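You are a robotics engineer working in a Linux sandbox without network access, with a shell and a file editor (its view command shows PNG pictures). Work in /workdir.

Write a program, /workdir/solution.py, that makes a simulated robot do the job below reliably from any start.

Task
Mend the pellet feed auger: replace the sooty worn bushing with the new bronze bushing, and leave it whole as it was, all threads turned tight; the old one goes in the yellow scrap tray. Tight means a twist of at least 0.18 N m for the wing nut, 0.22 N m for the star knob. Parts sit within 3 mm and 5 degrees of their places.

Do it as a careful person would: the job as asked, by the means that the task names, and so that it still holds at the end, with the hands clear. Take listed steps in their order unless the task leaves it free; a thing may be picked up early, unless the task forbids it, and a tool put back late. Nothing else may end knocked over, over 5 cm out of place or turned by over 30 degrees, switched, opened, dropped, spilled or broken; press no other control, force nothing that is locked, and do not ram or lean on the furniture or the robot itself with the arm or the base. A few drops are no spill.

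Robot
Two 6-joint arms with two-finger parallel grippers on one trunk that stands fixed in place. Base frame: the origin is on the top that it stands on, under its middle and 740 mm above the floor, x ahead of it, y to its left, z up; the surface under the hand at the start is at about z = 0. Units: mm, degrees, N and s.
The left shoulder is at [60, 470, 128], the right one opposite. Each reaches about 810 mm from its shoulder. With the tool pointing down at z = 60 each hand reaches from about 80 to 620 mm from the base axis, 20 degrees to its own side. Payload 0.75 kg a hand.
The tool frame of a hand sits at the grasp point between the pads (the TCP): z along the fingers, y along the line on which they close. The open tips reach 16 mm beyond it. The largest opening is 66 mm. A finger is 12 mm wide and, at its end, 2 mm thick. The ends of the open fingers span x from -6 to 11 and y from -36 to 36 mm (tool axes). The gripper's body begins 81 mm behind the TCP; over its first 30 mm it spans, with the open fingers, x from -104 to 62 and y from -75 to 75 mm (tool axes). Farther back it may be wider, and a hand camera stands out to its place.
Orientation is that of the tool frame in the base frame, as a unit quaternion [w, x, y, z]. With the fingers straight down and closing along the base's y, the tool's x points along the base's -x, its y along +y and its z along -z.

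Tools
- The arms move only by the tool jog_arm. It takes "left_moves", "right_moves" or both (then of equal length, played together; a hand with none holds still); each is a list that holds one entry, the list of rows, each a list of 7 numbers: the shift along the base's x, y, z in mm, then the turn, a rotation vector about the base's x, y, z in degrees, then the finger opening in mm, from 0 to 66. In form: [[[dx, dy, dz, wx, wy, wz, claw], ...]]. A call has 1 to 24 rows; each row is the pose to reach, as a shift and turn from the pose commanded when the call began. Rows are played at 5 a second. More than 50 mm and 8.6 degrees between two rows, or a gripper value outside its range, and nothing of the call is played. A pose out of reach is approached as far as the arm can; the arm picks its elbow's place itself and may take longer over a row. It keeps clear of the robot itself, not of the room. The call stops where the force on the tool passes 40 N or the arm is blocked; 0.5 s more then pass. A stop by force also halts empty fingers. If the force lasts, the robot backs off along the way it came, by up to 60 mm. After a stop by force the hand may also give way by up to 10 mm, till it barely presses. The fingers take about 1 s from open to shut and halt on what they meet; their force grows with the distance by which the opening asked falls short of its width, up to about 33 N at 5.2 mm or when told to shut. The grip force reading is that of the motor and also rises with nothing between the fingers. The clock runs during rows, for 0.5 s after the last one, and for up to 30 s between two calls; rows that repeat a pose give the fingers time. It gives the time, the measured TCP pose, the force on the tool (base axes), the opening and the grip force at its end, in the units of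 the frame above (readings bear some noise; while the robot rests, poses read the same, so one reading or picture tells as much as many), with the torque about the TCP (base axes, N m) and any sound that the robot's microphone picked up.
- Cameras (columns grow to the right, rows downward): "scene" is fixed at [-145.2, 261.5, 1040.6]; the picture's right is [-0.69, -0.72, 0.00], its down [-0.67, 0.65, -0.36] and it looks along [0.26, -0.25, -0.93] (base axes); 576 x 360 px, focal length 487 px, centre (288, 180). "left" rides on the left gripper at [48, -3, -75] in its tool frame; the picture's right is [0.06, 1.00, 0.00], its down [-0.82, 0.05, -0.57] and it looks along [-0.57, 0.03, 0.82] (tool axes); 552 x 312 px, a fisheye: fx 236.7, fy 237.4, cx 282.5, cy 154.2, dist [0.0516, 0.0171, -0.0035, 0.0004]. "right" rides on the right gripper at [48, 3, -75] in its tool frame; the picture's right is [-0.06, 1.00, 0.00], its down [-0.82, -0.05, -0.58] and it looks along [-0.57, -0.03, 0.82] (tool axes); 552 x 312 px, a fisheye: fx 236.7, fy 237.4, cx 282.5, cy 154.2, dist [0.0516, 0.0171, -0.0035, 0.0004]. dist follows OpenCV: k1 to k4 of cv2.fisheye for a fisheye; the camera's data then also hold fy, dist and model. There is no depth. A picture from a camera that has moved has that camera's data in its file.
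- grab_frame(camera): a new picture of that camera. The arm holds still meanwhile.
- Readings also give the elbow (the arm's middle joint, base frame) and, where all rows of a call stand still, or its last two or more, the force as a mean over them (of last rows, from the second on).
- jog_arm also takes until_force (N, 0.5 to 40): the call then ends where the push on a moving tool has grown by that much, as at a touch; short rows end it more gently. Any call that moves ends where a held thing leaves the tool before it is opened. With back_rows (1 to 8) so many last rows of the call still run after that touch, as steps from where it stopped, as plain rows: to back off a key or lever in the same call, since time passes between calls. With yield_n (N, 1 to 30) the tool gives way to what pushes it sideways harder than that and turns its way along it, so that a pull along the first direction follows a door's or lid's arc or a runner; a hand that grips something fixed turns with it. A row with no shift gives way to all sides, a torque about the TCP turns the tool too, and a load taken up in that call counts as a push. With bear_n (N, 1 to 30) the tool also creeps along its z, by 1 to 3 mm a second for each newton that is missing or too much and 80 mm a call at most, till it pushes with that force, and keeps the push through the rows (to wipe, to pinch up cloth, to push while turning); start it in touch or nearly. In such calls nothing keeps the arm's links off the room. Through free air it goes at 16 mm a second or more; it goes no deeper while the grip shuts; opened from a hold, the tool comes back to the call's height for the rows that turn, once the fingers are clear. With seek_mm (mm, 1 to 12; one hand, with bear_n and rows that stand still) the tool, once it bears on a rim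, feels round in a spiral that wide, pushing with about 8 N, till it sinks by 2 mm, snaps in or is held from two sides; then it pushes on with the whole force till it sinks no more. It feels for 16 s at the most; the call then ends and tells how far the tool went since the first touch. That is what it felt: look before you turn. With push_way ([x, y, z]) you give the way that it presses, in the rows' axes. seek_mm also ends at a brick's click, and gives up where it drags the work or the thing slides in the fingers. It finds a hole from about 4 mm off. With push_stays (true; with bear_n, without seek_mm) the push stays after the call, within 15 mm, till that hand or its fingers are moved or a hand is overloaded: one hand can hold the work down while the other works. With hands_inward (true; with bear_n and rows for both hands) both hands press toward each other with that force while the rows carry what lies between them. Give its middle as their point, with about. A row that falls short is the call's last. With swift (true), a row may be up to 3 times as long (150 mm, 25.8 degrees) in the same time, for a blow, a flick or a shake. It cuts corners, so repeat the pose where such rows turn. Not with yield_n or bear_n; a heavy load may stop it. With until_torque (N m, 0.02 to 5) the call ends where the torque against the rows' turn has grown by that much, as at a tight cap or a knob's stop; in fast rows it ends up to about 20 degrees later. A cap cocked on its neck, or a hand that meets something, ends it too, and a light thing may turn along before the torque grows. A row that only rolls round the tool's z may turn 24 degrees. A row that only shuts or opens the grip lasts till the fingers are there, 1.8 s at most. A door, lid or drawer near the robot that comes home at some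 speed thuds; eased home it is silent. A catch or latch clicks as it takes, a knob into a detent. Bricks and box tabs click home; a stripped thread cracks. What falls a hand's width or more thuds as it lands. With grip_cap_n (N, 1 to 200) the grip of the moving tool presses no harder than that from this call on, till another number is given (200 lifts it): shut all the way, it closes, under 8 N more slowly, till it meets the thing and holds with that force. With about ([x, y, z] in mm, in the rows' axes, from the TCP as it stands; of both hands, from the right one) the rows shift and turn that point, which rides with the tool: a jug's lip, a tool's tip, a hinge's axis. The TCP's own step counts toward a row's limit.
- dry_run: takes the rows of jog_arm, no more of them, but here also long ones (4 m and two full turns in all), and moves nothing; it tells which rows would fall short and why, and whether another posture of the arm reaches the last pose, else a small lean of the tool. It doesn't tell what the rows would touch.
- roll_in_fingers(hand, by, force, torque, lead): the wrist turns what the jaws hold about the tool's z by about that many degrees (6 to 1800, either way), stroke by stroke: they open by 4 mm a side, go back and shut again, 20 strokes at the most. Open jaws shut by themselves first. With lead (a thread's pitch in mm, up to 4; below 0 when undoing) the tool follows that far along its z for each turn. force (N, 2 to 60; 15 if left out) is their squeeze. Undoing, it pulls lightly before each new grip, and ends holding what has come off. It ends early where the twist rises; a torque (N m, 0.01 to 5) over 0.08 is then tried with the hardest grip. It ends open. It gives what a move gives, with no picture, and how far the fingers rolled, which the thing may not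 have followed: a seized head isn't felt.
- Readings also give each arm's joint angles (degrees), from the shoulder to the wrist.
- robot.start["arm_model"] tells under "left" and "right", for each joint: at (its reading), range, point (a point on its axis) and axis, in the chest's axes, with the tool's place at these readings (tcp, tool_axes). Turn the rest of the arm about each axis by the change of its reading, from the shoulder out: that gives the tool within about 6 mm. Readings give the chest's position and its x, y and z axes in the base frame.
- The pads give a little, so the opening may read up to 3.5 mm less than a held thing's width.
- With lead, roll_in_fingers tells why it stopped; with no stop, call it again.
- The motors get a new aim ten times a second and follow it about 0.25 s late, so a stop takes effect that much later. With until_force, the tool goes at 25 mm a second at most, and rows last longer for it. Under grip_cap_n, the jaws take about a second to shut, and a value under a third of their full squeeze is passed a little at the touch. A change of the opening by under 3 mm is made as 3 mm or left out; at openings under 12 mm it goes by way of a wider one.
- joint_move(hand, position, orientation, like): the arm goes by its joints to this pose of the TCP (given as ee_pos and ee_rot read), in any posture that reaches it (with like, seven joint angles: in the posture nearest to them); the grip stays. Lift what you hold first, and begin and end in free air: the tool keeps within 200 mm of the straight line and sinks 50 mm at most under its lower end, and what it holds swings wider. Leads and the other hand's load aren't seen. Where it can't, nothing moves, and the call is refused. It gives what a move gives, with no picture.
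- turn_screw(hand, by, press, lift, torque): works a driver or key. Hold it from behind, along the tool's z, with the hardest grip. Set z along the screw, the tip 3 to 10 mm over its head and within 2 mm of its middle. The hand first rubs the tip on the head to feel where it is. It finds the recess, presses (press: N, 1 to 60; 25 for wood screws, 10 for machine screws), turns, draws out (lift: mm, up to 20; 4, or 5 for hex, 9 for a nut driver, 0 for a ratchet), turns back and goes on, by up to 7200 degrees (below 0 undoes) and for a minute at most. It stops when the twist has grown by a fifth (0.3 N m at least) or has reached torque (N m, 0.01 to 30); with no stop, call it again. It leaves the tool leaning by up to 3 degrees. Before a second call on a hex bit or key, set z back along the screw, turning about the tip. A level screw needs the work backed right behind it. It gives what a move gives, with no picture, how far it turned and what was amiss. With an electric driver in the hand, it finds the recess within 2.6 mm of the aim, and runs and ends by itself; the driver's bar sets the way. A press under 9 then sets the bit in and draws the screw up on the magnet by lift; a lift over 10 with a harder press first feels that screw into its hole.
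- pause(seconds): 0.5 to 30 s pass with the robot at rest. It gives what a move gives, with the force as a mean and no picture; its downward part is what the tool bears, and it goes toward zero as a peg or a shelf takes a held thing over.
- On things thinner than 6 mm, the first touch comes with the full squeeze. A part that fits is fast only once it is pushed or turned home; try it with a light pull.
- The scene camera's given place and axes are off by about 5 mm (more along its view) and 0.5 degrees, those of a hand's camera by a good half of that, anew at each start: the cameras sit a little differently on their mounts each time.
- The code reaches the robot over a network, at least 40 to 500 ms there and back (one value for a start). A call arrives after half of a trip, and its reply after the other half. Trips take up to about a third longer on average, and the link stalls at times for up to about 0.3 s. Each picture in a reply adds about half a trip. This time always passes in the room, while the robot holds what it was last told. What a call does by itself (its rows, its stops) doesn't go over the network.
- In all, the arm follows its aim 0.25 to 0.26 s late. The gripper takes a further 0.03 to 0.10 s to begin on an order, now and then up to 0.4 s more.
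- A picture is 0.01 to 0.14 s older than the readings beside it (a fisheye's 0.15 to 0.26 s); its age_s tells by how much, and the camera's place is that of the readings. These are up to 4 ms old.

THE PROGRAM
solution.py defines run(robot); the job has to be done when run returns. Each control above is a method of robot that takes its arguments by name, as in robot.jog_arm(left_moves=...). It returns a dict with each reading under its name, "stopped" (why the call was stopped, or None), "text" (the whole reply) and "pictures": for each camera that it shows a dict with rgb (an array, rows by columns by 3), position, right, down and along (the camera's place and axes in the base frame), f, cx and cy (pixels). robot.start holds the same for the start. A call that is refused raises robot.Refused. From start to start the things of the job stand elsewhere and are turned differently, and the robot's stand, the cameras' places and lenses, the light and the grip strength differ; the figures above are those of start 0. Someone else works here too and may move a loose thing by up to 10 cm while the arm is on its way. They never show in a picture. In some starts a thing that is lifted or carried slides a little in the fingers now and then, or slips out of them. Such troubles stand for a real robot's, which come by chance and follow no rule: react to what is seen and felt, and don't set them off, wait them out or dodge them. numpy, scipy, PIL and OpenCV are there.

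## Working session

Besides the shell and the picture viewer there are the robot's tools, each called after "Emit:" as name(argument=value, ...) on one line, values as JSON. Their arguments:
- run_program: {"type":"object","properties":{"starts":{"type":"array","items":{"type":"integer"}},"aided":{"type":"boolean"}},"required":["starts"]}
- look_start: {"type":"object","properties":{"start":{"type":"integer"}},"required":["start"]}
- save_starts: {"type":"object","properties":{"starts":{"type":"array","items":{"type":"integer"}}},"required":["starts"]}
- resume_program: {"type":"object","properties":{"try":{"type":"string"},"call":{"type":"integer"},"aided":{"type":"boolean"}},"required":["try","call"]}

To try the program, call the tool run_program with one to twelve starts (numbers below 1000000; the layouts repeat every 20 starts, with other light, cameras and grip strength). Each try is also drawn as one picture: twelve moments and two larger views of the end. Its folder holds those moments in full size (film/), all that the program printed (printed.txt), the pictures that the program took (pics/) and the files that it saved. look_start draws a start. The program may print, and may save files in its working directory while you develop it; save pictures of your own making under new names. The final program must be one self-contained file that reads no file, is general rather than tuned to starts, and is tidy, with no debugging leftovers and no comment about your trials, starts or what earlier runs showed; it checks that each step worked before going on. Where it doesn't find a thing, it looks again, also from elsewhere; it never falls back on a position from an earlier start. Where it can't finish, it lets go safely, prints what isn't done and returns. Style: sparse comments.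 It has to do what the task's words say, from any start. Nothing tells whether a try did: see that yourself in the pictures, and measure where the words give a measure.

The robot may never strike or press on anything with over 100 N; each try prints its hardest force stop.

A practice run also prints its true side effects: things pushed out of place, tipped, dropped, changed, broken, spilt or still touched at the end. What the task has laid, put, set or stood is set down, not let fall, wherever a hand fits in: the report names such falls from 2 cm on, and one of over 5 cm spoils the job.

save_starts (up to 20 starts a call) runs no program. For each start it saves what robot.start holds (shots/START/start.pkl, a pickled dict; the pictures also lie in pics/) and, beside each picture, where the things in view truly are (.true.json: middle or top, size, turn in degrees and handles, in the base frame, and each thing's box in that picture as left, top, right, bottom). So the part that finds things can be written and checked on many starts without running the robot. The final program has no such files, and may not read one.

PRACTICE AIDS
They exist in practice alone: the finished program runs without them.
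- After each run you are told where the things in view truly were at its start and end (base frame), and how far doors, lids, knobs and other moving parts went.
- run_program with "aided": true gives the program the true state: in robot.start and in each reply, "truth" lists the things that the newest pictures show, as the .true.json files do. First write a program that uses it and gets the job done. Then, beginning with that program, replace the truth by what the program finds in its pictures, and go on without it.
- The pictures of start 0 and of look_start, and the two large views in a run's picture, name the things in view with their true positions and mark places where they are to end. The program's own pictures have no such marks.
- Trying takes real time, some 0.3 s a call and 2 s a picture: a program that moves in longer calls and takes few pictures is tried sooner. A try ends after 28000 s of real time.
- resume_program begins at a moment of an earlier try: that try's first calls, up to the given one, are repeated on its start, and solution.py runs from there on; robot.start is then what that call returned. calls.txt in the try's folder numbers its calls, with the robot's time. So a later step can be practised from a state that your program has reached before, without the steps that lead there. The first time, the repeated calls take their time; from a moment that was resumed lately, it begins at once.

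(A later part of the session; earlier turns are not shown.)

Emit:
run_program(starts=[3], aided=true)

```text
start 3: the program ran to its end; ended at 548 s after 425 calls; force stops 1, the hardest at 40 N; side effects: none; picture: runs/009_start3/film.png
truly, at the start (base frame, mm): new bronze bushing middle [182.0, 14.0, 12.0], turned 159.0 degrees; retainer plate middle [285.0, 110.0, 111.0], turned -90.0 degrees; drive gear middle [285.0, 110.0, 143.0], turned -90.0 degrees; wing nut middle [285.0, 165.0, 126.0], turned -90.0 degrees; wing nut middle [285.0, 55.0, 126.0], turned -90.0 degrees; star knob middle [285.0, 110.0, 164.0], turned -90.0 degrees; sooty worn bushing middle [285.0, 110.0, 94.0], turned -90.0 degrees; yellow scrap tray inside top [280.0, -180.0, 4.0], turned -90.0 degrees; yellow scrap tray middle [280.0, -180.0, 13.0], turned -90.0 degrees; leaflet middle [567.0, 61.0, 133.0], turned -80.0 degrees
truly, at the end (base frame, mm): new bronze bushing middle [182.0, 14.0, 12.0], turned 159.0 degrees; retainer plate middle [284.0, 109.0, 111.0], turned -90.0 degrees; drive gear middle [274.0, 328.0, 7.0], turned -90.0 degrees; wing nut middle [155.0, 340.0, 10.0], turned -53.0 degrees; wing nut middle [153.0, 261.0, 10.0], turned -52.0 degrees; star knob middle [204.0, 296.0, 15.0], turned 160.0 degrees; sooty worn bushing middle [285.0, 110.0, 94.0], turned -90.0 degrees; yellow scrap tray inside top [280.0, -180.0, 4.0], turned -90.0 degrees; yellow scrap tray middle [280.0, -180.0, 13.0], turned -90.0 degrees; leaflet middle [567.0, 61.0, 133.0], turned -80.0 degrees
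ne ['stops so far: 1, the hardest at 40 N']
   #403 jog_arm None ['stops so far: 1, the hardest at 40 N']
   #404 jog_arm None ['stops so far: 1, the hardest at 40 N']
   #405 jog_arm None ['stops so far: 1, the hardest at 40 N']
405 turned t 526.7 292 tool [283.16 166.1  150.08] 89.8 tilt [-0.72  1.18] op 12.0 gf 33.0 F [-4.1  7.7 -2.3] [-0.14 -0.2  -0.02]
   #406 jog_arm None ['stops so far: 1, the hardest at 40 N']
406 pulled t 527.9 293 tool [283.29 165.81 156.33] 90.1 tilt [-0.95  1.43] op 12.0 gf 33.0 F [-3.3  4.2 -4.4] [-0.18 -0.21 -0.03]
stroke 12 dz 9.3 6.2
     TRUTH [('wing nut', [284.0, 166.0, 147.0], 66.0, 2), ('wing nut', [153.0, 261.0, 10.0], -52.0, 0)]
   #407 jog_arm None ['stops so far: 1, the hardest at 40 N']
408 pic 24 nut lifted None None False corr [0. 0. 0. 0. 0. 0.] tool [284.62 164.29 207.99] op 12.0
   #409 jog_arm None ['stops so far: 1, the hardest at 40 N']
   #410 jog_arm None ['stops so far: 1, the hardest at 40 N']
   #411 jog_arm None ['stops so far: 1, the hardest at 40 N']
   #412 jog_arm None ['stops so far: 1, the hardest at 40 N']
   #413 jog_arm None ['stops so far: 1, the hardest at 40 N']
   #414 jog_arm None ['stops so far: 1, the hardest at 40 N']
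   #415 jog_arm None ['stops so far: 1, the hardest at 40 N']
416 pic 25 nut low None None False corr [0. 0. 0. 0. 0. 0.] tool [148.71 339.91  26.49] op 12.0
416 low t 539.9 301 tool [149.   340.15  26.55] -30.3 tilt [-0.1  0. ] op 12.0 gf 33.2 F [-3.2  4.   0.6] [0.27 0.18 0.05]
   #417 jog_arm None ['stops so far: 1, the hardest at 40 N']
417 down t 541.1 302 tool [151.26 339.58  19.72] -29.7 tilt [ 0.1  -0.07] op 12.0 gf 32.5 F [-1.7  0.1  7.6] [ 0.25  0.18 -0.01]
   #418 jog_arm None ['stops so far: 1, the hardest at 40 N']
418 down t 541.9 303 tool [151.28 339.49  19.62] -29.8 tilt [ 0.11 -0.07] op 12.0 gf 32.9 F [ 1.5  0.6 11.8] [0.27 0.19 0.09]
   #419 jog_arm None ['stops so far: 1, the hardest at 40 N']
   #420 jog_arm None ['stops so far: 1, the hardest at 40 N']
   #421 jog_arm None ['stops so far: 1, the hardest at 40 N']
422 pic 26 nut parked None None False corr [0. 0. 0. 0. 0. 0.] tool [148.94 339.2   39.17] op 66.1
   #423 jog_arm None ['stops so far: 1, the hardest at 40 N']
424 pic 27 nut parked None None False corr [0. 0. 0. 0. 0. 0.] tool [149.35 338.23  76.94] op 66.1
   #425 jog_arm None ['stops so far: 1, the hardest at 40 N']
     TRUTH [('wing nut', [155.0, 340.0, 10.0], -53.0, 0), ('wing nut', [153.0, 261.0, 10.0], -52.0, 0)]
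CHECKPOINT n2 425
```

```bash
cd /workdir; ls; wc -l src/*.py *.py; cat runs/009_start3/printed.txt | grep -v 'stops so far' | head -150
```

```text
__pycache__
build.sh
common.py
dev.py
exp1.py
exp2.py
kin.py
mont.py
pics
runs
shots
show.py
solution.py
src
start0
vis.py
  105 src/10_geom.py
  207 src/20_vision.py
   17 src/30_model.py
  210 src/40_robot.py
   46 common.py
   16 dev.py
   33 exp1.py
   13 exp2.py
   28 kin.py
   14 mont.py
   10 show.py
  614 solution.py
  102 vis.py
 1415 total
2 pic 0 cal True True (0.83, 527) corr [2.94 7.44 4.   2.31 0.16 1.52] tool [266.3  116.41 258.89] op 66.1
4 pic 1 cal True True (0.72, 617) corr [ 0.54 -0.4  -1.46  0.07  0.06  1.05] tool [270.75 137.59 224.62] op 66.1
6 pic 2 cal True True (0.57, 515) corr [-0.41 -0.5  -0.17  0.18 -0.01  0.62] tool [308.6  127.03 227.46] op 66.1
8 pic 3 cal True False (0.3, 556) corr [0. 0. 0. 0. 0. 0.] tool [271.28 134.24 222.4 ] op 66.1
11 pic 4 above knob None True (0.7, 346) corr [ 0.31 -0.21 -0.68 -0.01  0.22 -0.06] tool [284.31 113.33 205.33] op 47.9
16 shut t 15.2 10 tool [283.57 110.98 182.25] 149.9 tilt [-0.09 -0.12] op 29.4 gf 33.0 F [-4.5  5.8 -2.7] [-0.44 -0.12  0.01]
17 pic 5 shut None True (0.61, 337) corr [ 0.34 -0.15 -0.45  0.01 -0.07 -0.14] tool [283.87 111.3  182.02] op 29.4
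18 turned t 19.1 13 tool [284.89 110.97 183.15] 90.3 tilt [-1.92  0.57] op 29.4 gf 32.7 F [ 2.  -3.   4.5] [ 0.13  0.3  -0.02]
19 pulled t 20.3 14 tool [284.8  110.99 183.27] 90.4 tilt [-1.91  0.73] op 29.4 gf 33.3 F [ -5.6   7.9 -14. ] [-0.5  -0.49 -0.02]
stroke 0 dz 0.9 0.1
     TRUTH [('star knob', [285.0, 110.0, 165.0], -150.0, 0)]
31 turned t 36.2 22 tool [284.98 111.06 184.99] 89.3 tilt [-1.95  0.09] op 29.4 gf 32.6 F [ 3.6 -4.7  7.4] [ 0.25  0.29 -0.09]
32 pulled t 37.4 23 tool [284.89 111.07 184.97] 89.6 tilt [-1.94 -0.07] op 29.4 gf 32.7 F [ -2.4   3.9 -14.4] [-0.35 -0.18 -0.02]
stroke 1 dz 1.1 -0.0
     TRUTH [('star knob', [285.0, 110.0, 166.0], 149.0, 0)]
39 turned t 49.4 29 tool [284.41 110.17 186.21] 90.3 tilt [-1.2 -0.5] op 29.4 gf 33.1 F [  9.8 -16.4   3.4] [ 0.15  0.56 -0.07]
40 pulled t 50.5 30 tool [284.32 110.15 186.31] 90.4 tilt [-1.11 -0.41] op 29.4 gf 32.4 F [ -1.3  -0.2 -16.7] [-0.61 -0.14 -0.01]
stroke 2 dz 1.5 0.1
     TRUTH [('star knob', [285.0, 110.0, 167.0], 90.0, 0)]
47 turned t 62.1 36 tool [285.03 110.37 187.67] 89.3 tilt [-2.54 -0.14] op 29.7 gf 33.1 F [ 5.3 -5.9  9.2] [ 0.13  0.33 -0.06]
48 pulled t 63.3 37 tool [285.03 110.37 187.77] 89.3 tilt [-2.62 -0.22] op 29.7 gf 33.3 F [-1.6  3.1 -5.9] [-0.52 -0.28 -0.02]
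stroke 3 dz 1.1 0.1
     TRUTH [('star knob', [285.0, 110.0, 168.0], 29.0, 0)]
55 turned t 75.0 41 tool [284.89 111.3  188.15] 89.5 tilt [-1.77  0.57] op 29.4 gf 33.2 F [ 3.2 -4.   7. ] [ 0.15  0.2  -0.05]
56 pulled t 76.2 42 tool [284.81 111.3  188.25] 89.7 tilt [-1.76  0.57] op 29.4 gf 32.8 F [ -5.6   8.2 -17.4] [-0.56 -0.2  -0.03]
stroke 4 dz 1.2 0.1
     TRUTH [('star knob', [285.0, 110.0, 170.0], -31.0, 0)]
65 turned t 89.5 48 tool [284.65 110.07 187.25] 89.7 tilt [-0.95  0.07] op 29.4 gf 32.5 F [ 6.2 -9.2  4.6] [ 0.29  0.05 -0.08]
66 pulled t 90.7 48 tool [284.66 110.15 187.35] 90.0 tilt [-0.95  0.08] op 29.4 gf 33.1 F [ -2.6   4.5 -20.7] [-0.43 -0.37 -0.01]
stroke 5 dz 1.0 0.1
     TRUTH [('star knob', [285.0, 110.0, 171.0], -91.0, 0)]
73 turned t 102.3 54 tool [284.86 110.89 190.61] 89.7 tilt [-2.35  0.17] op 29.4 gf 33.6 F [ 6.6 -9.2 -0.3] [ 0.24  0.26 -0.06]
74 pulled t 103.5 54 tool [284.87 110.86 190.82] 89.8 tilt [-2.34  0.17] op 29.4 gf 32.7 F [ -4.5   5.1 -26.1] [-0.58 -0.32 -0.02]
stroke 6 dz 2.1 0.2
     TRUTH [('star knob', [285.0, 110.0, 172.0], -151.0, 0)]
82 turned t 115.8 60 tool [285.32 110.82 190.89] 89.8 tilt [-0.95  0.24] op 29.4 gf 33.3 F [ 1.8 -2.5  9.6] [ 0.32  0.22 -0.02]
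83 pulled t 117.0 61 tool [285.32 110.8  193.69] 90.1 tilt [-1.02  0.16] op 29.4 gf 32.9 F [-2.9  5.7 -4.9] [-0.23 -0.12 -0.05]
stroke 7 dz 0.5 2.8
     TRUTH [('star knob', [285.0, 109.0, 175.0], 150.0, 1)]
88 turned t 127.2 65 tool [286.01 108.7  196.27] 89.6 tilt [-0.89 -0.65] op 29.4 gf 33.0 F [ 5.4 -8.7  9.2] [ 0.34  0.07 -0.06]
89 pulled t 128.4 66 tool [284.38 111.1  197.98] 90.0 tilt [-1.44 -0.08] op 29.4 gf 33.0 F [-2.5  4.5 -4.7] [-0.2  -0.2  -0.02]
stroke 8 dz 6.6 1.7
     TRUTH [('star knob', [285.0, 110.0, 180.0], 91.0, 2)]
96 turned t 140.1 71 tool [284.67 111.91 196.22] 89.9 tilt [-1.54 -0.49] op 29.4 gf 32.9 F [ 5.6 -8.   3.3] [ 0.22  0.14 -0.05]
97 pulled t 141.2 71 tool [283.85 113.88 198.91] 90.1 tilt [-1.93  0.08] op 29.4 gf 32.9 F [-0.6  0.1 -5.1] [-0.2  -0.23  0.  ]
stroke 9 dz 5.0 2.7
     TRUTH [('star knob', [284.0, 113.0, 179.0], 28.0, 2)]
105 turned t 153.6 77 tool [283.87 106.32 191.69] 84.8 tilt [-1.68  0.3 ] op 31.4 gf 32.9 F [  8.2 -12.5   3.1] [ 0.25  0.03 -0.74]
106 pulled t 154.7 78 tool [284.36 107.03 195.81] 89.7 tilt [-1.83  0.33] op 31.4 gf 33.1 F [-0.3 -2.7 -6.1] [-0.34 -0.21 -0.03]
stroke 10 dz -0.6 4.1
     TRUTH [('star knob', [285.0, 111.0, 176.0], -51.0, 0)]
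108 pic 6 knob lifted None None False corr [0. 0. 0. 0. 0. 0.] tool [286.32 109.91 215.27] op 31.4
116 pic 7 knob low None None False corr [0. 0. 0. 0. 0. 0.] tool [199.78 300.89  39.43] op 31.4
116 low t 166.8 86 tool [199.98 300.82  39.42] -60.2 tilt [0.04 0.28] op 31.4 gf 33.0 F [ 4.  -6.7 -1.3] [ 0.25  0.18 -0.08]
117 down t 168.1 87 tool [200.8  299.62  34.86] -60.1 tilt [ 0.4  -0.64] op 31.4 gf 33.7 F [-4.1  5.4 24.6] [ 0.47  0.17 -0.04]
118 down t 169.5 88 tool [200.82 298.72  34.75] -60.3 tilt [ 0.46 -0.54] op 31.4 gf 32.5 F [-1.2  1.5  1.4] [-0.23 -0.12  0.07]
122 pic 8 knob parked None None False corr [0. 0. 0. 0. 0. 0.] tool [201.44 298.23  56.02] op 66.1
124 pic 9 knob parked None None False corr [0. 0. 0. 0. 0. 0.] tool [202.64 297.3   94.45] op 66.1
     TRUTH [('star knob', [204.0, 296.0, 15.0], 160.0, 0)]
CHECKPOINT knob 125
128 pic 10 above gear None True (0.82, 365) corr [-0.14 -0.29  0.62  0.02  0.12 -0.18] tool [285.63 110.78 174.95] op 66.1
138 gear t 186.8 96 tool [283.99 109.93 152.07] -30.4 tilt [0.28 0.05] op 53.2 gf 32.4 F [ 0.7 -1.5 -0.6] [0.17 0.18 0.01]
139 pic 11 gear None True (0.69, 327) corr [-0.44 -0.18 -0.44  0.02 -0.04 -0.  ] tool [283.27 109.64 151.44] op 53.2
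141 pic 12 gear lifted None None False corr [0. 0. 0. 0. 0. 0.] tool [283.36 109.65 210.95] op 53.2
145 pic 13 gear low None None False corr [0. 0. 0. 0. 0. 0.] tool [270.31 329.38  22.4 ] op 53.2
145 low t 193.9 102 tool [270.23 329.71  22.49] -30.0 tilt [-0.38 -0.09] op 53.2 gf 32.9 F [-4.6  3.6  1.4] [0.12 0.23 0.  ]
146 down t 195.2 103 tool [271.35 328.05  18.83] -30.1 tilt [0.24 0.36] op 52.9 gf 33.3 F [-0.4  1.  17.3] [-0.04  0.68 -0.12]
147 down t 196.1 104 tool [271.48 328.08  18.64] -30.6 tilt [ 0.72 -0.4 ] op 52.9 gf 32.8 F [-2.9  0.6 26.4] [ 0.65  0.48 -0.19]
151 pic 14 gear parked None None False corr [0. 0. 0. 0. 0. 0.] tool [269.74 330.06  31.22] op 66.1
153 pic 15 gear parked None None False corr [0. 0. 0. 0. 0. 0.] tool [268.84 330.68  70.33] op 66.1
     TRUTH [('drive gear', [274.0, 328.0, 7.0], -90.0, 0)]
CHECKPOINT gear 154
157 pic 16 above nut None True (0.84, 216) corr [ 0.14  0.15 -0.24  0.01  0.16  0.08] tool [287.67  53.68 162.31] op 47.9
164 shut t 212.7 114 tool [284.54  55.97 136.46] -90.1 tilt [-0.22 -0.25] op 12.9 gf 33.1 F [ 2.5 -5.   2.4] [ 0.29 -0.03 -0.04]
165 pic 17 shut None True (0.83, 156) corr [ 0.14  0.01 -0.68 -0.   -0.01 -0.03] tool [284.49  56.   135.81] op 12.9
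166 turned t 215.8 117 tool [284.74  54.9  136.2 ] 89.4 tilt [-0.48  1.38] op 12.9 gf 33.3 F [-2.   3.5 -4.1] [-0.39 -0.35 -0.11]
167 pulled t 217.0 118 tool [284.72  54.92 136.4 ] 89.8 tilt [-0.87  2.11] op 12.9 gf 32.9 F [ -2.9   4.7 -13. ] [-0.47 -0.32 -0.03]
stroke 0 dz -0.3 0.2
     TRUTH [('wing nut', [285.0, 165.0, 126.0], -90.0, 0), ('wing nut', [285.0, 55.0, 126.0], 89.0, 0)]
175 turned t 227.5 123 tool [284.74  54.61 140.31] 89.7 tilt [-0.39  1.46] op 12.9 gf 32.9 F [-2.   5.3 -0.7] [-0.01 -0.13 -0.06]
176 pulled t 228.7 123 tool [284.73  54.54 140.37] 90.0 tilt [-0.7   1.95] op 12.9 gf 32.3 F [ -3.3   7.5 -12.4] [-0.4  -0.23 -0.07]
stroke 1 dz 0.6 0.1
     TRUTH [('wing nut', [285.0, 165.0, 126.0], -90.0, 0), ('wing nut', [285.0, 55.0, 127.0], -90.0, 0)]
183 turned t 238.7 128 tool [285.3   55.7  138.94] 89.5 tilt [-1.74  3.18] op 12.9 gf 32.7 F [-3.9  3.8 -6.5] [-0.47 -0.29 -0.02]
184 pulled t 239.8 129 tool [285.09  56.48 140.4 ] 90.0 tilt [-1.9   3.66] op 12.9 gf 32.4 F [ -2.2   4.6 -19.8] [-0.5  -0.2   0.01]
stroke 2 dz 0.8 1.5
     TRUTH [('wing nut', [285.0, 165.0, 126.0], -90.0, 0), ('wing nut', [285.0, 55.0, 127.0], 88.0, 0)]
196 turned t 253.5 136 tool [284.91  53.81 138.1 ] 89.9 tilt [-0.88  1.3 ] op 12.9 gf 32.9 F [-0.3  1.7 -0.4] [ 0.19 -0.16 -0.05]
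197 pulled t 254.7 136 tool [284.92  53.82 138.22] 90.0 tilt [-1.13  1.54] op 12.9 gf 33.1 F [ -4.2   6.5 -12.9] [-0.34 -0.37 -0.01]
stroke 3 dz 0.4 0.1
     TRUTH [('wing nut', [285.0, 165.0, 126.0], -90.0, 0), ('wing nut', [285.0, 55.0, 128.0], -92.0, 0)]
204 turned t 264.5 141 tool [285.01  53.01 138.6 ] 88.9 tilt [-1.41  3.02] op 12.0 gf 33.4 F [ -3.7   4.6 -19.6] [-0.46 -0.46 -0.04]
205 pulled t 265.7 142 tool [285.22  53.33 139.6 ] 89.5 tilt [-1.72  3.67] op 12.0 gf 32.8 F [ -3.7   6.9 -25.5] [-0.51 -0.33 -0.03]
stroke 4 dz 2.4 1.0
     TRUTH [('wing nut', [285.0, 165.0, 126.0], -90.0, 0), ('wing nut', [285.0, 55.0, 128.0], 69.0, 0)]
212 turned t 275.8 148 tool [285.13  54.68 137.93] 89.3 tilt [-1.25  3.18] op 12.0 gf 32.6 F [ -3.2   4.1 -12.2] [-0.5  -0.39 -0.05]
213 pulled t 277.0 149 tool [285.21  54.63 138.04] 89.5 tilt [-1.72  3.99] op 12.0 gf 32.9 F [ -4.3   5.1 -19.9] [-0.53 -0.46 -0.02]
stroke 5 dz 0.6 0.1
     TRUTH [('wing nut', [285.0, 165.0, 126.0], -90.0, 0), ('wing nut', [285.0, 55.0, 129.0], -113.0, 0)]
225 turned t 290.9 155 tool [284.89  52.59 138.3 ] 89.4 tilt [-0.07  0.8 ] op 12.0 gf 33.4 F [-3.   7.3 -5. ] [-0.46 -0.17 -0.01]
226 pulled t 292.0 156 tool [284.97  52.61 138.48] 89.5 tilt [-0.39  1.46] op 12.0 gf 32.8 F [ -3.7   6.1 -14.3] [-0.46 -0.35 -0.07]
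stroke 6 dz 0.7 0.2
     TRUTH [('wing nut', [285.0, 165.0, 126.0], -90.0, 0), ('wing nut', [285.0, 55.0, 129.0], 69.0, 0)]
235 turned t 303.3 162 tool [284.54  54.81 140.37] 89.3 tilt [-0.46  1.86] op 12.0 gf 33.3 F [ -4.    7.2 -10.2] [-0.36 -0.12 -0.02]
236 pulled t 304.5 163 tool [284.65  54.73 140.44] 89.7 tilt [-0.77  2.52] op 12.0 gf 33.5 F [ -3.4   5.9 -19.4] [-0.55 -0.26 -0.02]
stroke 7 dz 0.7 0.1
     TRUTH [('wing nut', [285.0, 165.0, 126.0], -90.0, 0), ('wing nut', [285.0, 55.0, 130.0], -113.0, 0)]
243 turned t 314.4 168 tool [284.92  54.2  139.59] 89.2 tilt [-1.64  3.59] op 12.0 gf 32.7 F [-3.3  5.3 -4.7] [-0.38 -0.3  -0.04]
244 pulled t 315.6 169 tool [285.    54.2  139.78] 89.5 tilt [-2.04  4.16] op 12.0 gf 33.1 F [ -4.    6.6 -19.4] [-0.44 -0.52 -0.02]
stroke 8 dz 0.6 0.2
     TRUTH [('wing nut', [285.0, 165.0, 126.0], -90.0, 0), ('wing nut', [285.0, 55.0, 130.0], 68.0, 0)]
251 turned t 325.6 173 tool [285.02  55.49 140.44] 89.1 tilt [-1.74  3.35] op 12.0 gf 33.0 F [-3.4  6.3 -2. ] [-0.42 -0.38 -0.06]
252 pulled t 326.7 174 tool [284.99  55.51 140.62] 89.1 tilt [-1.97  3.76] op 12.0 gf 33.0 F [ -3.4   4.9 -11.5] [-0.43 -0.39 -0.01]
stroke 9 dz 0.6 0.2
     TRUTH [('wing nut', [285.0, 165.0, 126.0], -90.0, 0), ('wing nut', [285.0, 55.0, 131.0], -114.0, 0)]
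259 turned t 336.6 180 tool [285.03  54.31 141.87] 89.2 tilt [-1.48  3.43] op 12.0 gf 33.8 F [ 0.4 -1.8 -6. ] [ 0.02 -0.29 -0.02]
260 pulled t 337.8 180 tool [285.02  54.3  142.03] 89.5 tilt [-1.63  3.75] op 12.0 gf 32.7 F [ -4.6   7.4 -19.1] [-0.57 -0.32 -0.03]
stroke 10 dz 0.8 0.2
     TRUTH [('wing nut', [285.0, 165.0, 126.0], -90.0, 0), ('wing nut', [285.0, 55.0, 131.0], 67.0, 0)]
267 turned t 347.7 185 tool [284.91  54.13 141.76] 89.4 tilt [-1.57  3.34] op 12.0 gf 32.9 F [-4.   6.7 -4.8] [-0.47 -0.33 -0.05]
268 pulled t 348.9 186 tool [284.92  54.12 141.97] 89.7 tilt [-1.95  4.08] op 12.0 gf 32.8 F [ -3.3   6.8 -13.5] [-0.54 -0.34  0.  ]
stroke 11 dz 0.7 0.2
     TRUTH [('wing nut', [285.0, 165.0, 126.0], -90.0, 0), ('wing nut', [285.0, 55.0, 132.0], -112.0, 0)]
276 turned t 359.6 191 tool [283.05  54.69 148.33] 89.2 tilt [-1.08  3.01] op 12.0 gf 33.0 F [-4.   4.8  0. ] [ 0.18  0.01 -0.02]
277 pulled t 360.8 192 tool [283.62  55.23 154.06] 89.5 tilt [-1.32  3.1 ] op 12.0 gf 33.6 F [-4.3  9.7 -3.8] [-0.24 -0.18 -0.01]
stroke 12 dz 6.1 5.7
     TRUTH [('wing nut', [285.0, 165.0, 126.0], -90.0, 0), ('wing nut', [283.0, 56.0, 143.0], 68.0, 3)]
279 pic 18 nut lifted None None False corr [0. 0. 0. 0. 0. 0.] tool [284.24  54.06 217.3 ] op 12.0
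283 pic 19 nut low None None False corr [0. 0. 0. 0. 0. 0.] tool [150.43 260.19  26.38] op 12.0
283 low t 370.0 199 tool [150.77 260.3   26.17] -30.1 tilt [-0.05  0.31] op 12.0 gf 32.8 F [-2.2  5.2  2.5] [ 0.25  0.07 -0.09]
284 down t 371.3 200 tool [150.61 259.86  21.36] -30.0 tilt [ 0.04 -0.2 ] op 12.0 gf 32.5 F [-2.   5.6 22.5] [ 0.52  0.13 -0.02]
285 down t 372.0 200 tool [150.9  259.64  18.82] -29.6 tilt [ 0.04 -0.2 ] op 12.0 gf 33.3 F [-1.8  8.8 27.5] [0.52 0.27 0.03]
289 pic 20 nut parked None None False corr [0. 0. 0. 0. 0. 0.] tool [149.34 259.77  35.49] op 66.1
291 pic 21 nut parked None None False corr [0. 0. 0. 0. 0. 0.] tool [149.76 259.66  74.67] op 66.1
     TRUTH [('wing nut', [285.0, 165.0, 126.0], -90.0, 0), ('wing nut', [153.0, 261.0, 10.0], -52.0, 0)]
CHECKPOINT n1 292
295 pic 22 above nut None True (0.84, 571) corr [ 0.36  0.72 -0.45 -0.09  0.15  0.91] tool [280.2  167.73 161.4 ] op 47.9
305 shut t 389.8 209 tool [284.25 166.31 134.53] -89.9 tilt [-0.31  0.03] op 12.9 gf 33.1 F [-1.   0.9  1.3] [-0.09 -0.12 -0.01]
306 pic 23 shut None True (0.61, 385) corr [-0.18  0.41 -0.5  -0.02 -0.02 -0.1 ] tool [283.74 166.9  133.8 ] op 12.9
307 turned t 392.6 212 tool [284.06 165.25 134.78] 89.3 tilt [-0.5   0.92] op 12.9 gf 33.3 F [ -0.2   0.6 -15.8] [-0.33 -0.36 -0.09]
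308 pulled t 393.8 212 tool [284.34 166.59 138.07] 89.7 tilt [-0.97  1.41] op 12.9 gf 33.1 F [ -1.2   1.4 -22.7] [-0.35 -0.33 -0.06]
stroke 0 dz 0.3 3.3
     TRUTH [('wing nut', [285.0, 165.0, 126.0], 89.0, 0), ('wing nut', [153.0, 261.0, 10.0], -52.0, 0)]
315 turned t 403.5 217 tool [284.26 165.89 136.19] 89.2 tilt [-1.44  2.24] op 12.9 gf 32.7 F [ 1.2 -3.9 -7.4] [-0.37 -0.46 -0.01]
316 pulled t 404.7 218 tool [284.44 167.5  139.17] 89.8 tilt [-1.92  2.73] op 12.9 gf 32.6 F [  1.8  -1.  -20.7] [-0.4  -0.4  -0.02]
stroke 1 dz 0.7 3.0
     TRUTH [('wing nut', [285.0, 165.0, 127.0], -93.0, 0), ('wing nut', [153.0, 261.0, 10.0], -52.0, 0)]
323 turned t 414.5 224 tool [284.21 165.99 137.61] 89.2 tilt [-1.18  2.48] op 12.9 gf 32.5 F [-0.3  0.  -7.7] [-0.28 -0.36 -0.06]
324 pulled t 415.7 224 tool [284.46 166.91 139.45] 89.9 tilt [-1.51  2.65] op 12.9 gf 33.5 F [  0.1  -0.1 -20.3] [-0.4  -0.4  -0.02]
stroke 2 dz 1.2 1.8
```

```bash
cd /workdir; cat src/10_geom.py src/20_vision.py src/30_model.py
```

```text
"""Mends the pellet feed auger: strips it, swaps the bushing and builds it up again."""
import cv2
import numpy as np
from scipy.spatial.transform import Rotation

X, Y, Z = np.eye(3)
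DOWN = np.diag([-1.0, 1.0, -1.0])


def rot(w):
    return cv2.Rodrigues(np.radians(np.asarray(w, float)))[0]


def rotvec(R):
    return Rotation.from_matrix(R).as_rotvec(degrees=True)


def pose(R=np.eye(3), p=(0, 0, 0)):
    T = np.eye(4)
    T[:3, :3], T[:3, 3] = R, p
    return T


def inv(T):
    return pose(T[:3, :3].T, -T[:3, :3].T @ T[:3, 3])


def carry(T, P):
    return np.asarray(P, float) @ T[:3, :3].T + T[:3, 3]


def nudge(T, d):
    """T shifted by d[:3] and turned by d[3:] about its own origin, in its parent's axes."""
    return pose(rot(d[3:]) @ T[:3, :3], T[:3, 3] + d[:3])


def gap(A, B):
    """The nudge that takes B to A."""
    return np.r_[A[:3, 3] - B[:3, 3], rotvec(A[:3, :3] @ B[:3, :3].T)]


def raised(T, dz):
    return pose(T[:3, :3], T[:3, 3] + Z * dz)


def upright(p, yaw=0.0):
    return pose(rot(Z * yaw), p)


def hand_pose(p, yaw, lean=0.0):
    """Fingers down at p; a positive lean takes the wrist away from the camera's side."""
    return pose(rot(Z * yaw) @ rot(Y * lean) @ DOWN, p)


def yaw_of(T):
    return np.degrees(np.arctan2(-T[0, 1], T[1, 1]))


def tilt_of(T):
    return np.degrees(np.arccos(np.clip(T[2, 2], -1, 1)))


def wrap(a, period=360.0):
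    return (a + period / 2) % period - period / 2


def norm(v):
    return float(np.linalg.norm(v))


class Chain:
    """The joint chain of one arm, as the motors read it."""

    def __init__(self, model, chest):
        self.live = [i for i, a in enumerate(model["axis"]) if norm(a) > 0.5]
        self.at = np.array(model["at"])[self.live]
        self.points = np.array(model["point"])[self.live] + chest
        axes = np.array(model["axis"])[self.live]
        self.axes = axes / np.linalg.norm(axes, axis=1)[:, None]
        self.limits = np.array(model["range"], float)[self.live]
        self.tool = pose(Rotation.from_matrix(np.array(model["tool_axes"]).T).as_matrix(), np.array(model["tcp"]) + chest)

    def forward(self, q):
        T, axes, points = np.eye(4), [], []
        for axis, point, turn in zip(self.axes, self.points, q - self.at):
            axes.append(T[:3, :3] @ axis)
            points.append(carry(T, point))
            R = rot(axis * turn)
            T = T @ pose(R, point - R @ point)
        T = T @ self.tool
        return T, np.vstack([np.radians(np.cross(axes, T[:3, 3] - points).T), np.array(axes).T])

    def solve(self, goal, q):
        """Joint angles near q for the goal, or None."""
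        q = np.array(q, float)
        for _ in range(30):
            T, J = self.forward(q)
            e = gap(goal, T)
            if np.abs(e).max() < 0.01:
                return q
            step = np.linalg.solve(J.T @ J + 1e-4 * np.eye(6), J.T @ e)
            q += step * min(1.0, 25 / np.abs(step).max())
        return None


FINGER = np.array([(-34, 9, -72), (-22.4, 5.7, -40), (-2, 0, 16), (7.7, 0, 16), (7.7, 2.1, 16), (14.8, 17.4, -20),
                   (20, 19, -24), (20, 75, -24), (0, 95, -60), (-34, 60, -72)])
FINGER_EDGES = [((5.4, 0.06, 15.95), (-2.0, 0.06, 16.02), np.linspace(0.1, 0.75, 6)),
                ((-2.0, 0.06, 16.02), (-22.45, 5.73, -40), np.linspace(0.08, 0.9, 22)),
                ((15.94, 19.81, -25), (7.72, 2.1, 16), np.linspace(0.25, 0.92, 16))]


class View:
    """One picture with its lens."""

    def __init__(self, picture):
        self.rgb = picture["rgb"]
        self.height, self.width = self.rgb.shape[:2]
        self.f = np.array([picture["f"], picture.get("fy", picture["f"])])
        self.c = np.array([picture["cx"], picture["cy"]]) - 0.5
        self.k = picture.get("dist")
        axes = np.array([picture["right"], picture["down"], picture["along"]]).T
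        self.read = pose(Rotation.from_matrix(axes).as_matrix(), picture["position"])
        self.pose = self.read
        self.lab = cv2.GaussianBlur(cv2.cvtColor(self.rgb.astype(np.float32) / 255, cv2.COLOR_RGB2LAB), (0, 0), 0.6)
        self.masked = np.zeros((self.height, self.width), bool)

    def pixels(self, P, camera=None):
        C = carry(inv(self.pose if camera is None else camera), P)
        if self.k is None:
            return C[..., :2] / np.maximum(C[..., 2:], 1e-3) * self.f + self.c
        r = np.hypot(C[..., 0], C[..., 1]) + 1e-9
        t = np.arctan2(r, C[..., 2])
        return C[..., :2] * (t * self.stretch(t) / r)[..., None] * self.f + self.c

    def stretch(self, t):
        t2, k = t * t, self.k
        return 1 + t2 * (k[0] + t2 * (k[1] + t2 * (k[2] + t2 * k[3])))

    def rays(self, uv):
        """Unit rays in the camera's own axes."""
        m = (np.asarray(uv, float) - self.c) / self.f
        r = np.hypot(m[..., 0], m[..., 1]) + 1e-9
        t = np.arctan(r)
        if self.k is not None:
            for _ in range(8):
                t = r / self.stretch(t)
        return np.concatenate([m * (np.sin(t) / r)[..., None], np.cos(t)[..., None]], -1)

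    def on_level(self, uv, z):
        d = self.rays(uv) @ self.pose[:3, :3].T
        return self.pose[:3, 3] + d * ((z - self.pose[2, 3]) / np.minimum(d[..., 2:], -1e-3))

    def sample(self, uv, image=None):
        uv = np.atleast_2d(uv).astype(np.float32)
        flat = uv.reshape(-1, uv.shape[-2], 2)
        out = cv2.remap(self.lab if image is None else image, flat[..., 0], flat[..., 1], cv2.INTER_CUBIC,
                        borderMode=cv2.BORDER_REPLICATE)
        return out.reshape(uv.shape[:-1] + out.shape[2:])

    def clear(self, uv):
        i = np.round(uv).astype(int)
        ok = (i[..., 0] >= 0) & (i[..., 0] < self.width) & (i[..., 1] >= 0) & (i[..., 1] < self.height)
        ok[ok] = ~self.masked[i[ok][:, 1], i[ok][:, 0]]
        return ok

    def mask_fingers(self, mount, opening):
        t = np.linspace(0, 1, 8, endpoint=False)[:, None, None]
        outline = (FINGER + t * (np.roll(FINGER, -1, 0) - FINGER)).transpose(1, 0, 2).reshape(-1, 3) + Y * opening / 2
        mask = np.zeros((self.height, self.width), np.uint8)
        for side in (-1, 1):
            cv2.fillPoly(mask, [np.round(self.pixels(outline * (1, side, 1), mount)).astype(np.int32)], 1)
        rows, cols = np.mgrid[:self.height, :self.width]
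        mask[np.hypot(cols - self.c[0], rows - self.c[1]) > 1.13 * self.f[0]] = 1
        mask[[0, -1]] = 1
        self.masked = cv2.dilate(mask, np.ones((5, 5), np.uint8)) > 0

    def project_edges(self, P, along, camera):
        uv = self.pixels(P, camera)
        t = self.pixels(P + 0.2 * along, camera) - uv
        length = np.linalg.norm(t, axis=1) + 1e-9
        return uv, np.c_[t[:, 1], -t[:, 0]] / length[:, None], length * 5

    def edges_near(self, uv, normal, reach, rising=False):
        """Offsets and strengths of the three strongest edges along each normal."""
        t = np.arange(-reach - 1, reach + 1.1, 0.5)
        line = uv[:, None] + t[None, :, None] * normal[:, None]
        side = np.c_[-normal[:, 1], normal[:, 0]][:, None]
        profile = sum(self.sample(line + k * side) for k in (-1, 0, 1)) / 3
        slope = profile[:, 2:] - profile[:, :-2]
        g = np.maximum(slope[..., 0], 0) if rising else np.linalg.norm(slope, axis=2)
        a, b, c = g[:, :-2], g[:, 1:-1], g[:, 2:]
        peak = np.where((b > a) & (b >= c), b, 0)
        offset = t[2:-2] + 0.25 * (a - c) / np.minimum(a - 2 * b + c, -1e-6)
        best = np.argsort(-peak, 1)[:, :3]
        return np.take_along_axis(offset, best, 1), np.take_along_axis(peak, best, 1)

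    def best_shift(self, uv, normal, reach):
        """The picture shift that lays these edges on the most contrast."""
        gx, gy = (cv2.Sobel(self.lab, cv2.CV_32F, i, 1 - i) / 8 for i in (1, 0))
        bins = np.round(np.arctan2(normal[:, 1], normal[:, 0]) / np.pi * 12).astype(int) % 12
        size = 2 * reach + 1
        score = np.zeros((size, size))
        for k in np.unique(bins):
            c, s = np.cos(k * np.pi / 12), np.sin(k * np.pi / 12)
            g = np.clip(np.linalg.norm(gx * c + gy * s, axis=2) - np.linalg.norm(gy * c - gx * s, axis=2), 0, None)
            g = np.where(self.masked, 0.1, g / (g + 2)).astype(np.float32)
            g = np.pad(cv2.GaussianBlur(g, (0, 0), 1.5), reach, constant_values=0.1)
            for x, y in np.round(uv[bins == k]).astype(int):
                score += g[y:y + size, x:x + size]
        y, x = np.unravel_index(score.argmax(), score.shape)
        return np.array([x - reach, y - reach])


class Solid:
    """An upright prism: a round one, or one over a polygon. Plain solids hide edges but offer none."""

    def __init__(self, z0, z1, centre=(0, 0), radius=None, outline=None, plain=False, bore=0.0, rims=(0, 1), uprights=True):
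        self.z, self.centre, self.radius, self.bore = (z0, z1), np.array(centre, float), radius, bore
        self.outline = None if outline is None else np.array(outline, float) + self.centre
        self.plain, self.rims, self.uprights = plain, rims, uprights

    def edges(self, eye, step):
        points, along = [], []

        def line(a, b):
            a, b = np.array(a, float), np.array(b, float)
            n = max(1, round(norm(b - a) / step))
            points.append(a + (np.arange(n)[:, None] + 0.5) / n * (b - a))
            along.append(np.tile((b - a) / norm(b - a), (n, 1)))

        def circle(radius, z):
            a = np.linspace(0, 2 * np.pi, max(12, int(2 * np.pi * radius / step)), endpoint=False)
            points.append(np.c_[self.centre + radius * np.c_[np.cos(a), np.sin(a)], 0 * a + z])
            along.append(np.c_[-np.sin(a), np.cos(a), 0 * a])

        for z in (self.z[i] for i in self.rims):
            if self.outline is None:
                circle(self.radius, z)
            else:
                for a, b in zip(self.outline, np.roll(self.outline, -1, 0)):
                    line((*a, z), (*b, z))
        if self.bore:
            circle(self.bore, self.z[int(eye[2] > self.z[0])])
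        corners = self.outline
        if corners is None:
            d = eye[:2] - self.centre
            a = np.arctan2(d[1], d[0]) + np.array([-1, 1]) * np.arccos(min(1, self.radius / (norm(d) + 1e-6)))
            corners = self.centre + self.radius * np.c_[np.cos(a), np.sin(a)]
        for c in corners if self.uprights else ():
            line((*c, self.z[0]), (*c, self.z[1]))
        return np.vstack(points), np.vstack(along)

    def hides(self, P, eye, skin=0.3):
        D = eye - P
        D = np.where(np.abs(D) < 1e-6, 1e-6, D)
        a, b = (self.z[0] + skin - P[:, 2]) / D[:, 2], (self.z[1] - skin - P[:, 2]) / D[:, 2]
        near, far = np.maximum(np.minimum(a, b), 0), np.minimum(np.maximum(a, b), 1)
        if self.radius is None:
            a = (self.outline.min(0) + skin - P[:, :2]) / D[:, :2]
            b = (self.outline.max(0) - skin - P[:, :2]) / D[:, :2]
            return np.minimum(far, np.maximum(a, b).min(1)) > np.maximum(near, np.minimum(a, b).max(1))
        o = P[:, :2] - self.centre
        A, B = (D[:, :2] ** 2).sum(1), (o * D[:, :2]).sum(1)
        root = np.sqrt(np.maximum(B * B - A * ((o * o).sum(1) - (self.radius - skin) ** 2), 0))
        return np.minimum(far, (root - B) / A) > np.maximum(near, (-root - B) / A)


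def block(x0, x1, y0, y1, z0, z1, **options):
    return Solid(z0, z1, outline=[(x0, y0), (x1, y0), (x1, y1), (x0, y1)], **options)


def lobed(count, radius, depth, points):
    a = np.linspace(0, 2 * np.pi, count * points, endpoint=False)
    return (radius - depth * (1 - np.cos(count * a)) / 2)[:, None] * np.c_[np.cos(a), np.sin(a)]


def seen_edges(view, solids, camera, others=(), step=2.0):
    """Edge points of the solids that this camera sees; others are (solids, their pose in the same frame)."""
    eye = camera[:3, 3]
    P, along = (np.vstack(a) for a in zip(*(s.edges(eye, step) for s in solids if not s.plain)))
    uv, normal, length = view.project_edges(P, along, camera)
    ok = view.clear(uv) & (length > 0.2)
    for shape, T in [(solids, np.eye(4)), *others]:
        local, local_eye = carry(inv(T), P), carry(inv(T), eye)
        for s in shape:
            ok &= ~s.hides(local, local_eye, 0.3 if shape is solids else -0.5)
    return P[ok], along[ok]


def fit_edges(view, edges, camera_at, prior, reaches, noise=1.2, rising=False):
    """Fits the parameters d of camera_at(d) so that edges(camera) meet the picture's.

    Gives d, its covariance, the share of edge points that were met, and their number."""
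    d, weight = np.zeros(len(prior)), np.linalg.inv(prior)
    spread, share, count = prior, 0.0, 0
    for reach in reaches:
        camera = camera_at(d)
        P, along = edges(camera)
        if len(P) < 8:
            return d, prior, 0.0, 0
        uv, normal, _ = view.project_edges(P, along, camera)
        offset, strength = view.edges_near(uv, normal, reach, rising)
        w = np.clip((strength - 1) / 5, 0, 1) / (1 + (offset / max(reach / 3, 0.6)) ** 2) ** 2
        e, w = offset[np.arange(len(P)), w.argmax(1)], w.max(1)
        J = np.array([((view.pixels(P, camera_at(d + 0.01 * unit)) - uv) * normal).sum(1) * 100 for unit in np.eye(len(d))]).T
        spread = np.linalg.inv(J.T @ (J * w[:, None]) / noise ** 2 + weight)
        d = d + spread @ (J.T @ (w * e) / noise ** 2 - weight @ d)
        share, count = float(np.mean((np.abs(e) < 0.9) & (w > 0.08))), len(P)
    return d, spread, share, count


# The auger's frame: origin on the table under the shaft, x along the plate, y toward the chute.
STUD = 55.0
HOUSING = [block(-85.4, 85.4, -60.3, 60.3, 0, 4), Solid(4, 80, radius=30.5, rims=()), block(-70, 70, -36, 36, 80, 94),
           block(-23.1, 23.1, 20, 74.5, 20, 61.3),
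           *(Solid(4, 9.5, (70.2 * i, 45.2 * j), 4.7, rims=(1,), uprights=False) for i in (-1, 1) for j in (-1, 1)),
           *(Solid(94, 106, (STUD * i, 0), 7, plain=True) for i in (-1, 1)),
           *(Solid(106, 127, (STUD * i, 0), 3, plain=True) for i in (-1, 1)),
           Solid(94, 136, radius=6, plain=True), Solid(136, 164, radius=4.5, plain=True)]
SHAPES = {
    "bushing": [Solid(12, 24, radius=17, bore=6.5), Solid(0, 12, radius=10, rims=(0,))],
    "plate": [block(-70, 70, -20, 20, 0, 10)],
    "nut": [Solid(0, 10, radius=7.1), *(block(min(6 * i, 17 * i), max(6 * i, 17 * i), -2, 2, 2, 19, plain=True) for i in (-1, 1))],
    "gear": [Solid(0, 14, radius=27, plain=True)],
    "knob": [Solid(0, 15, radius=9), Solid(15, 29, radius=17, plain=True)],
}
```

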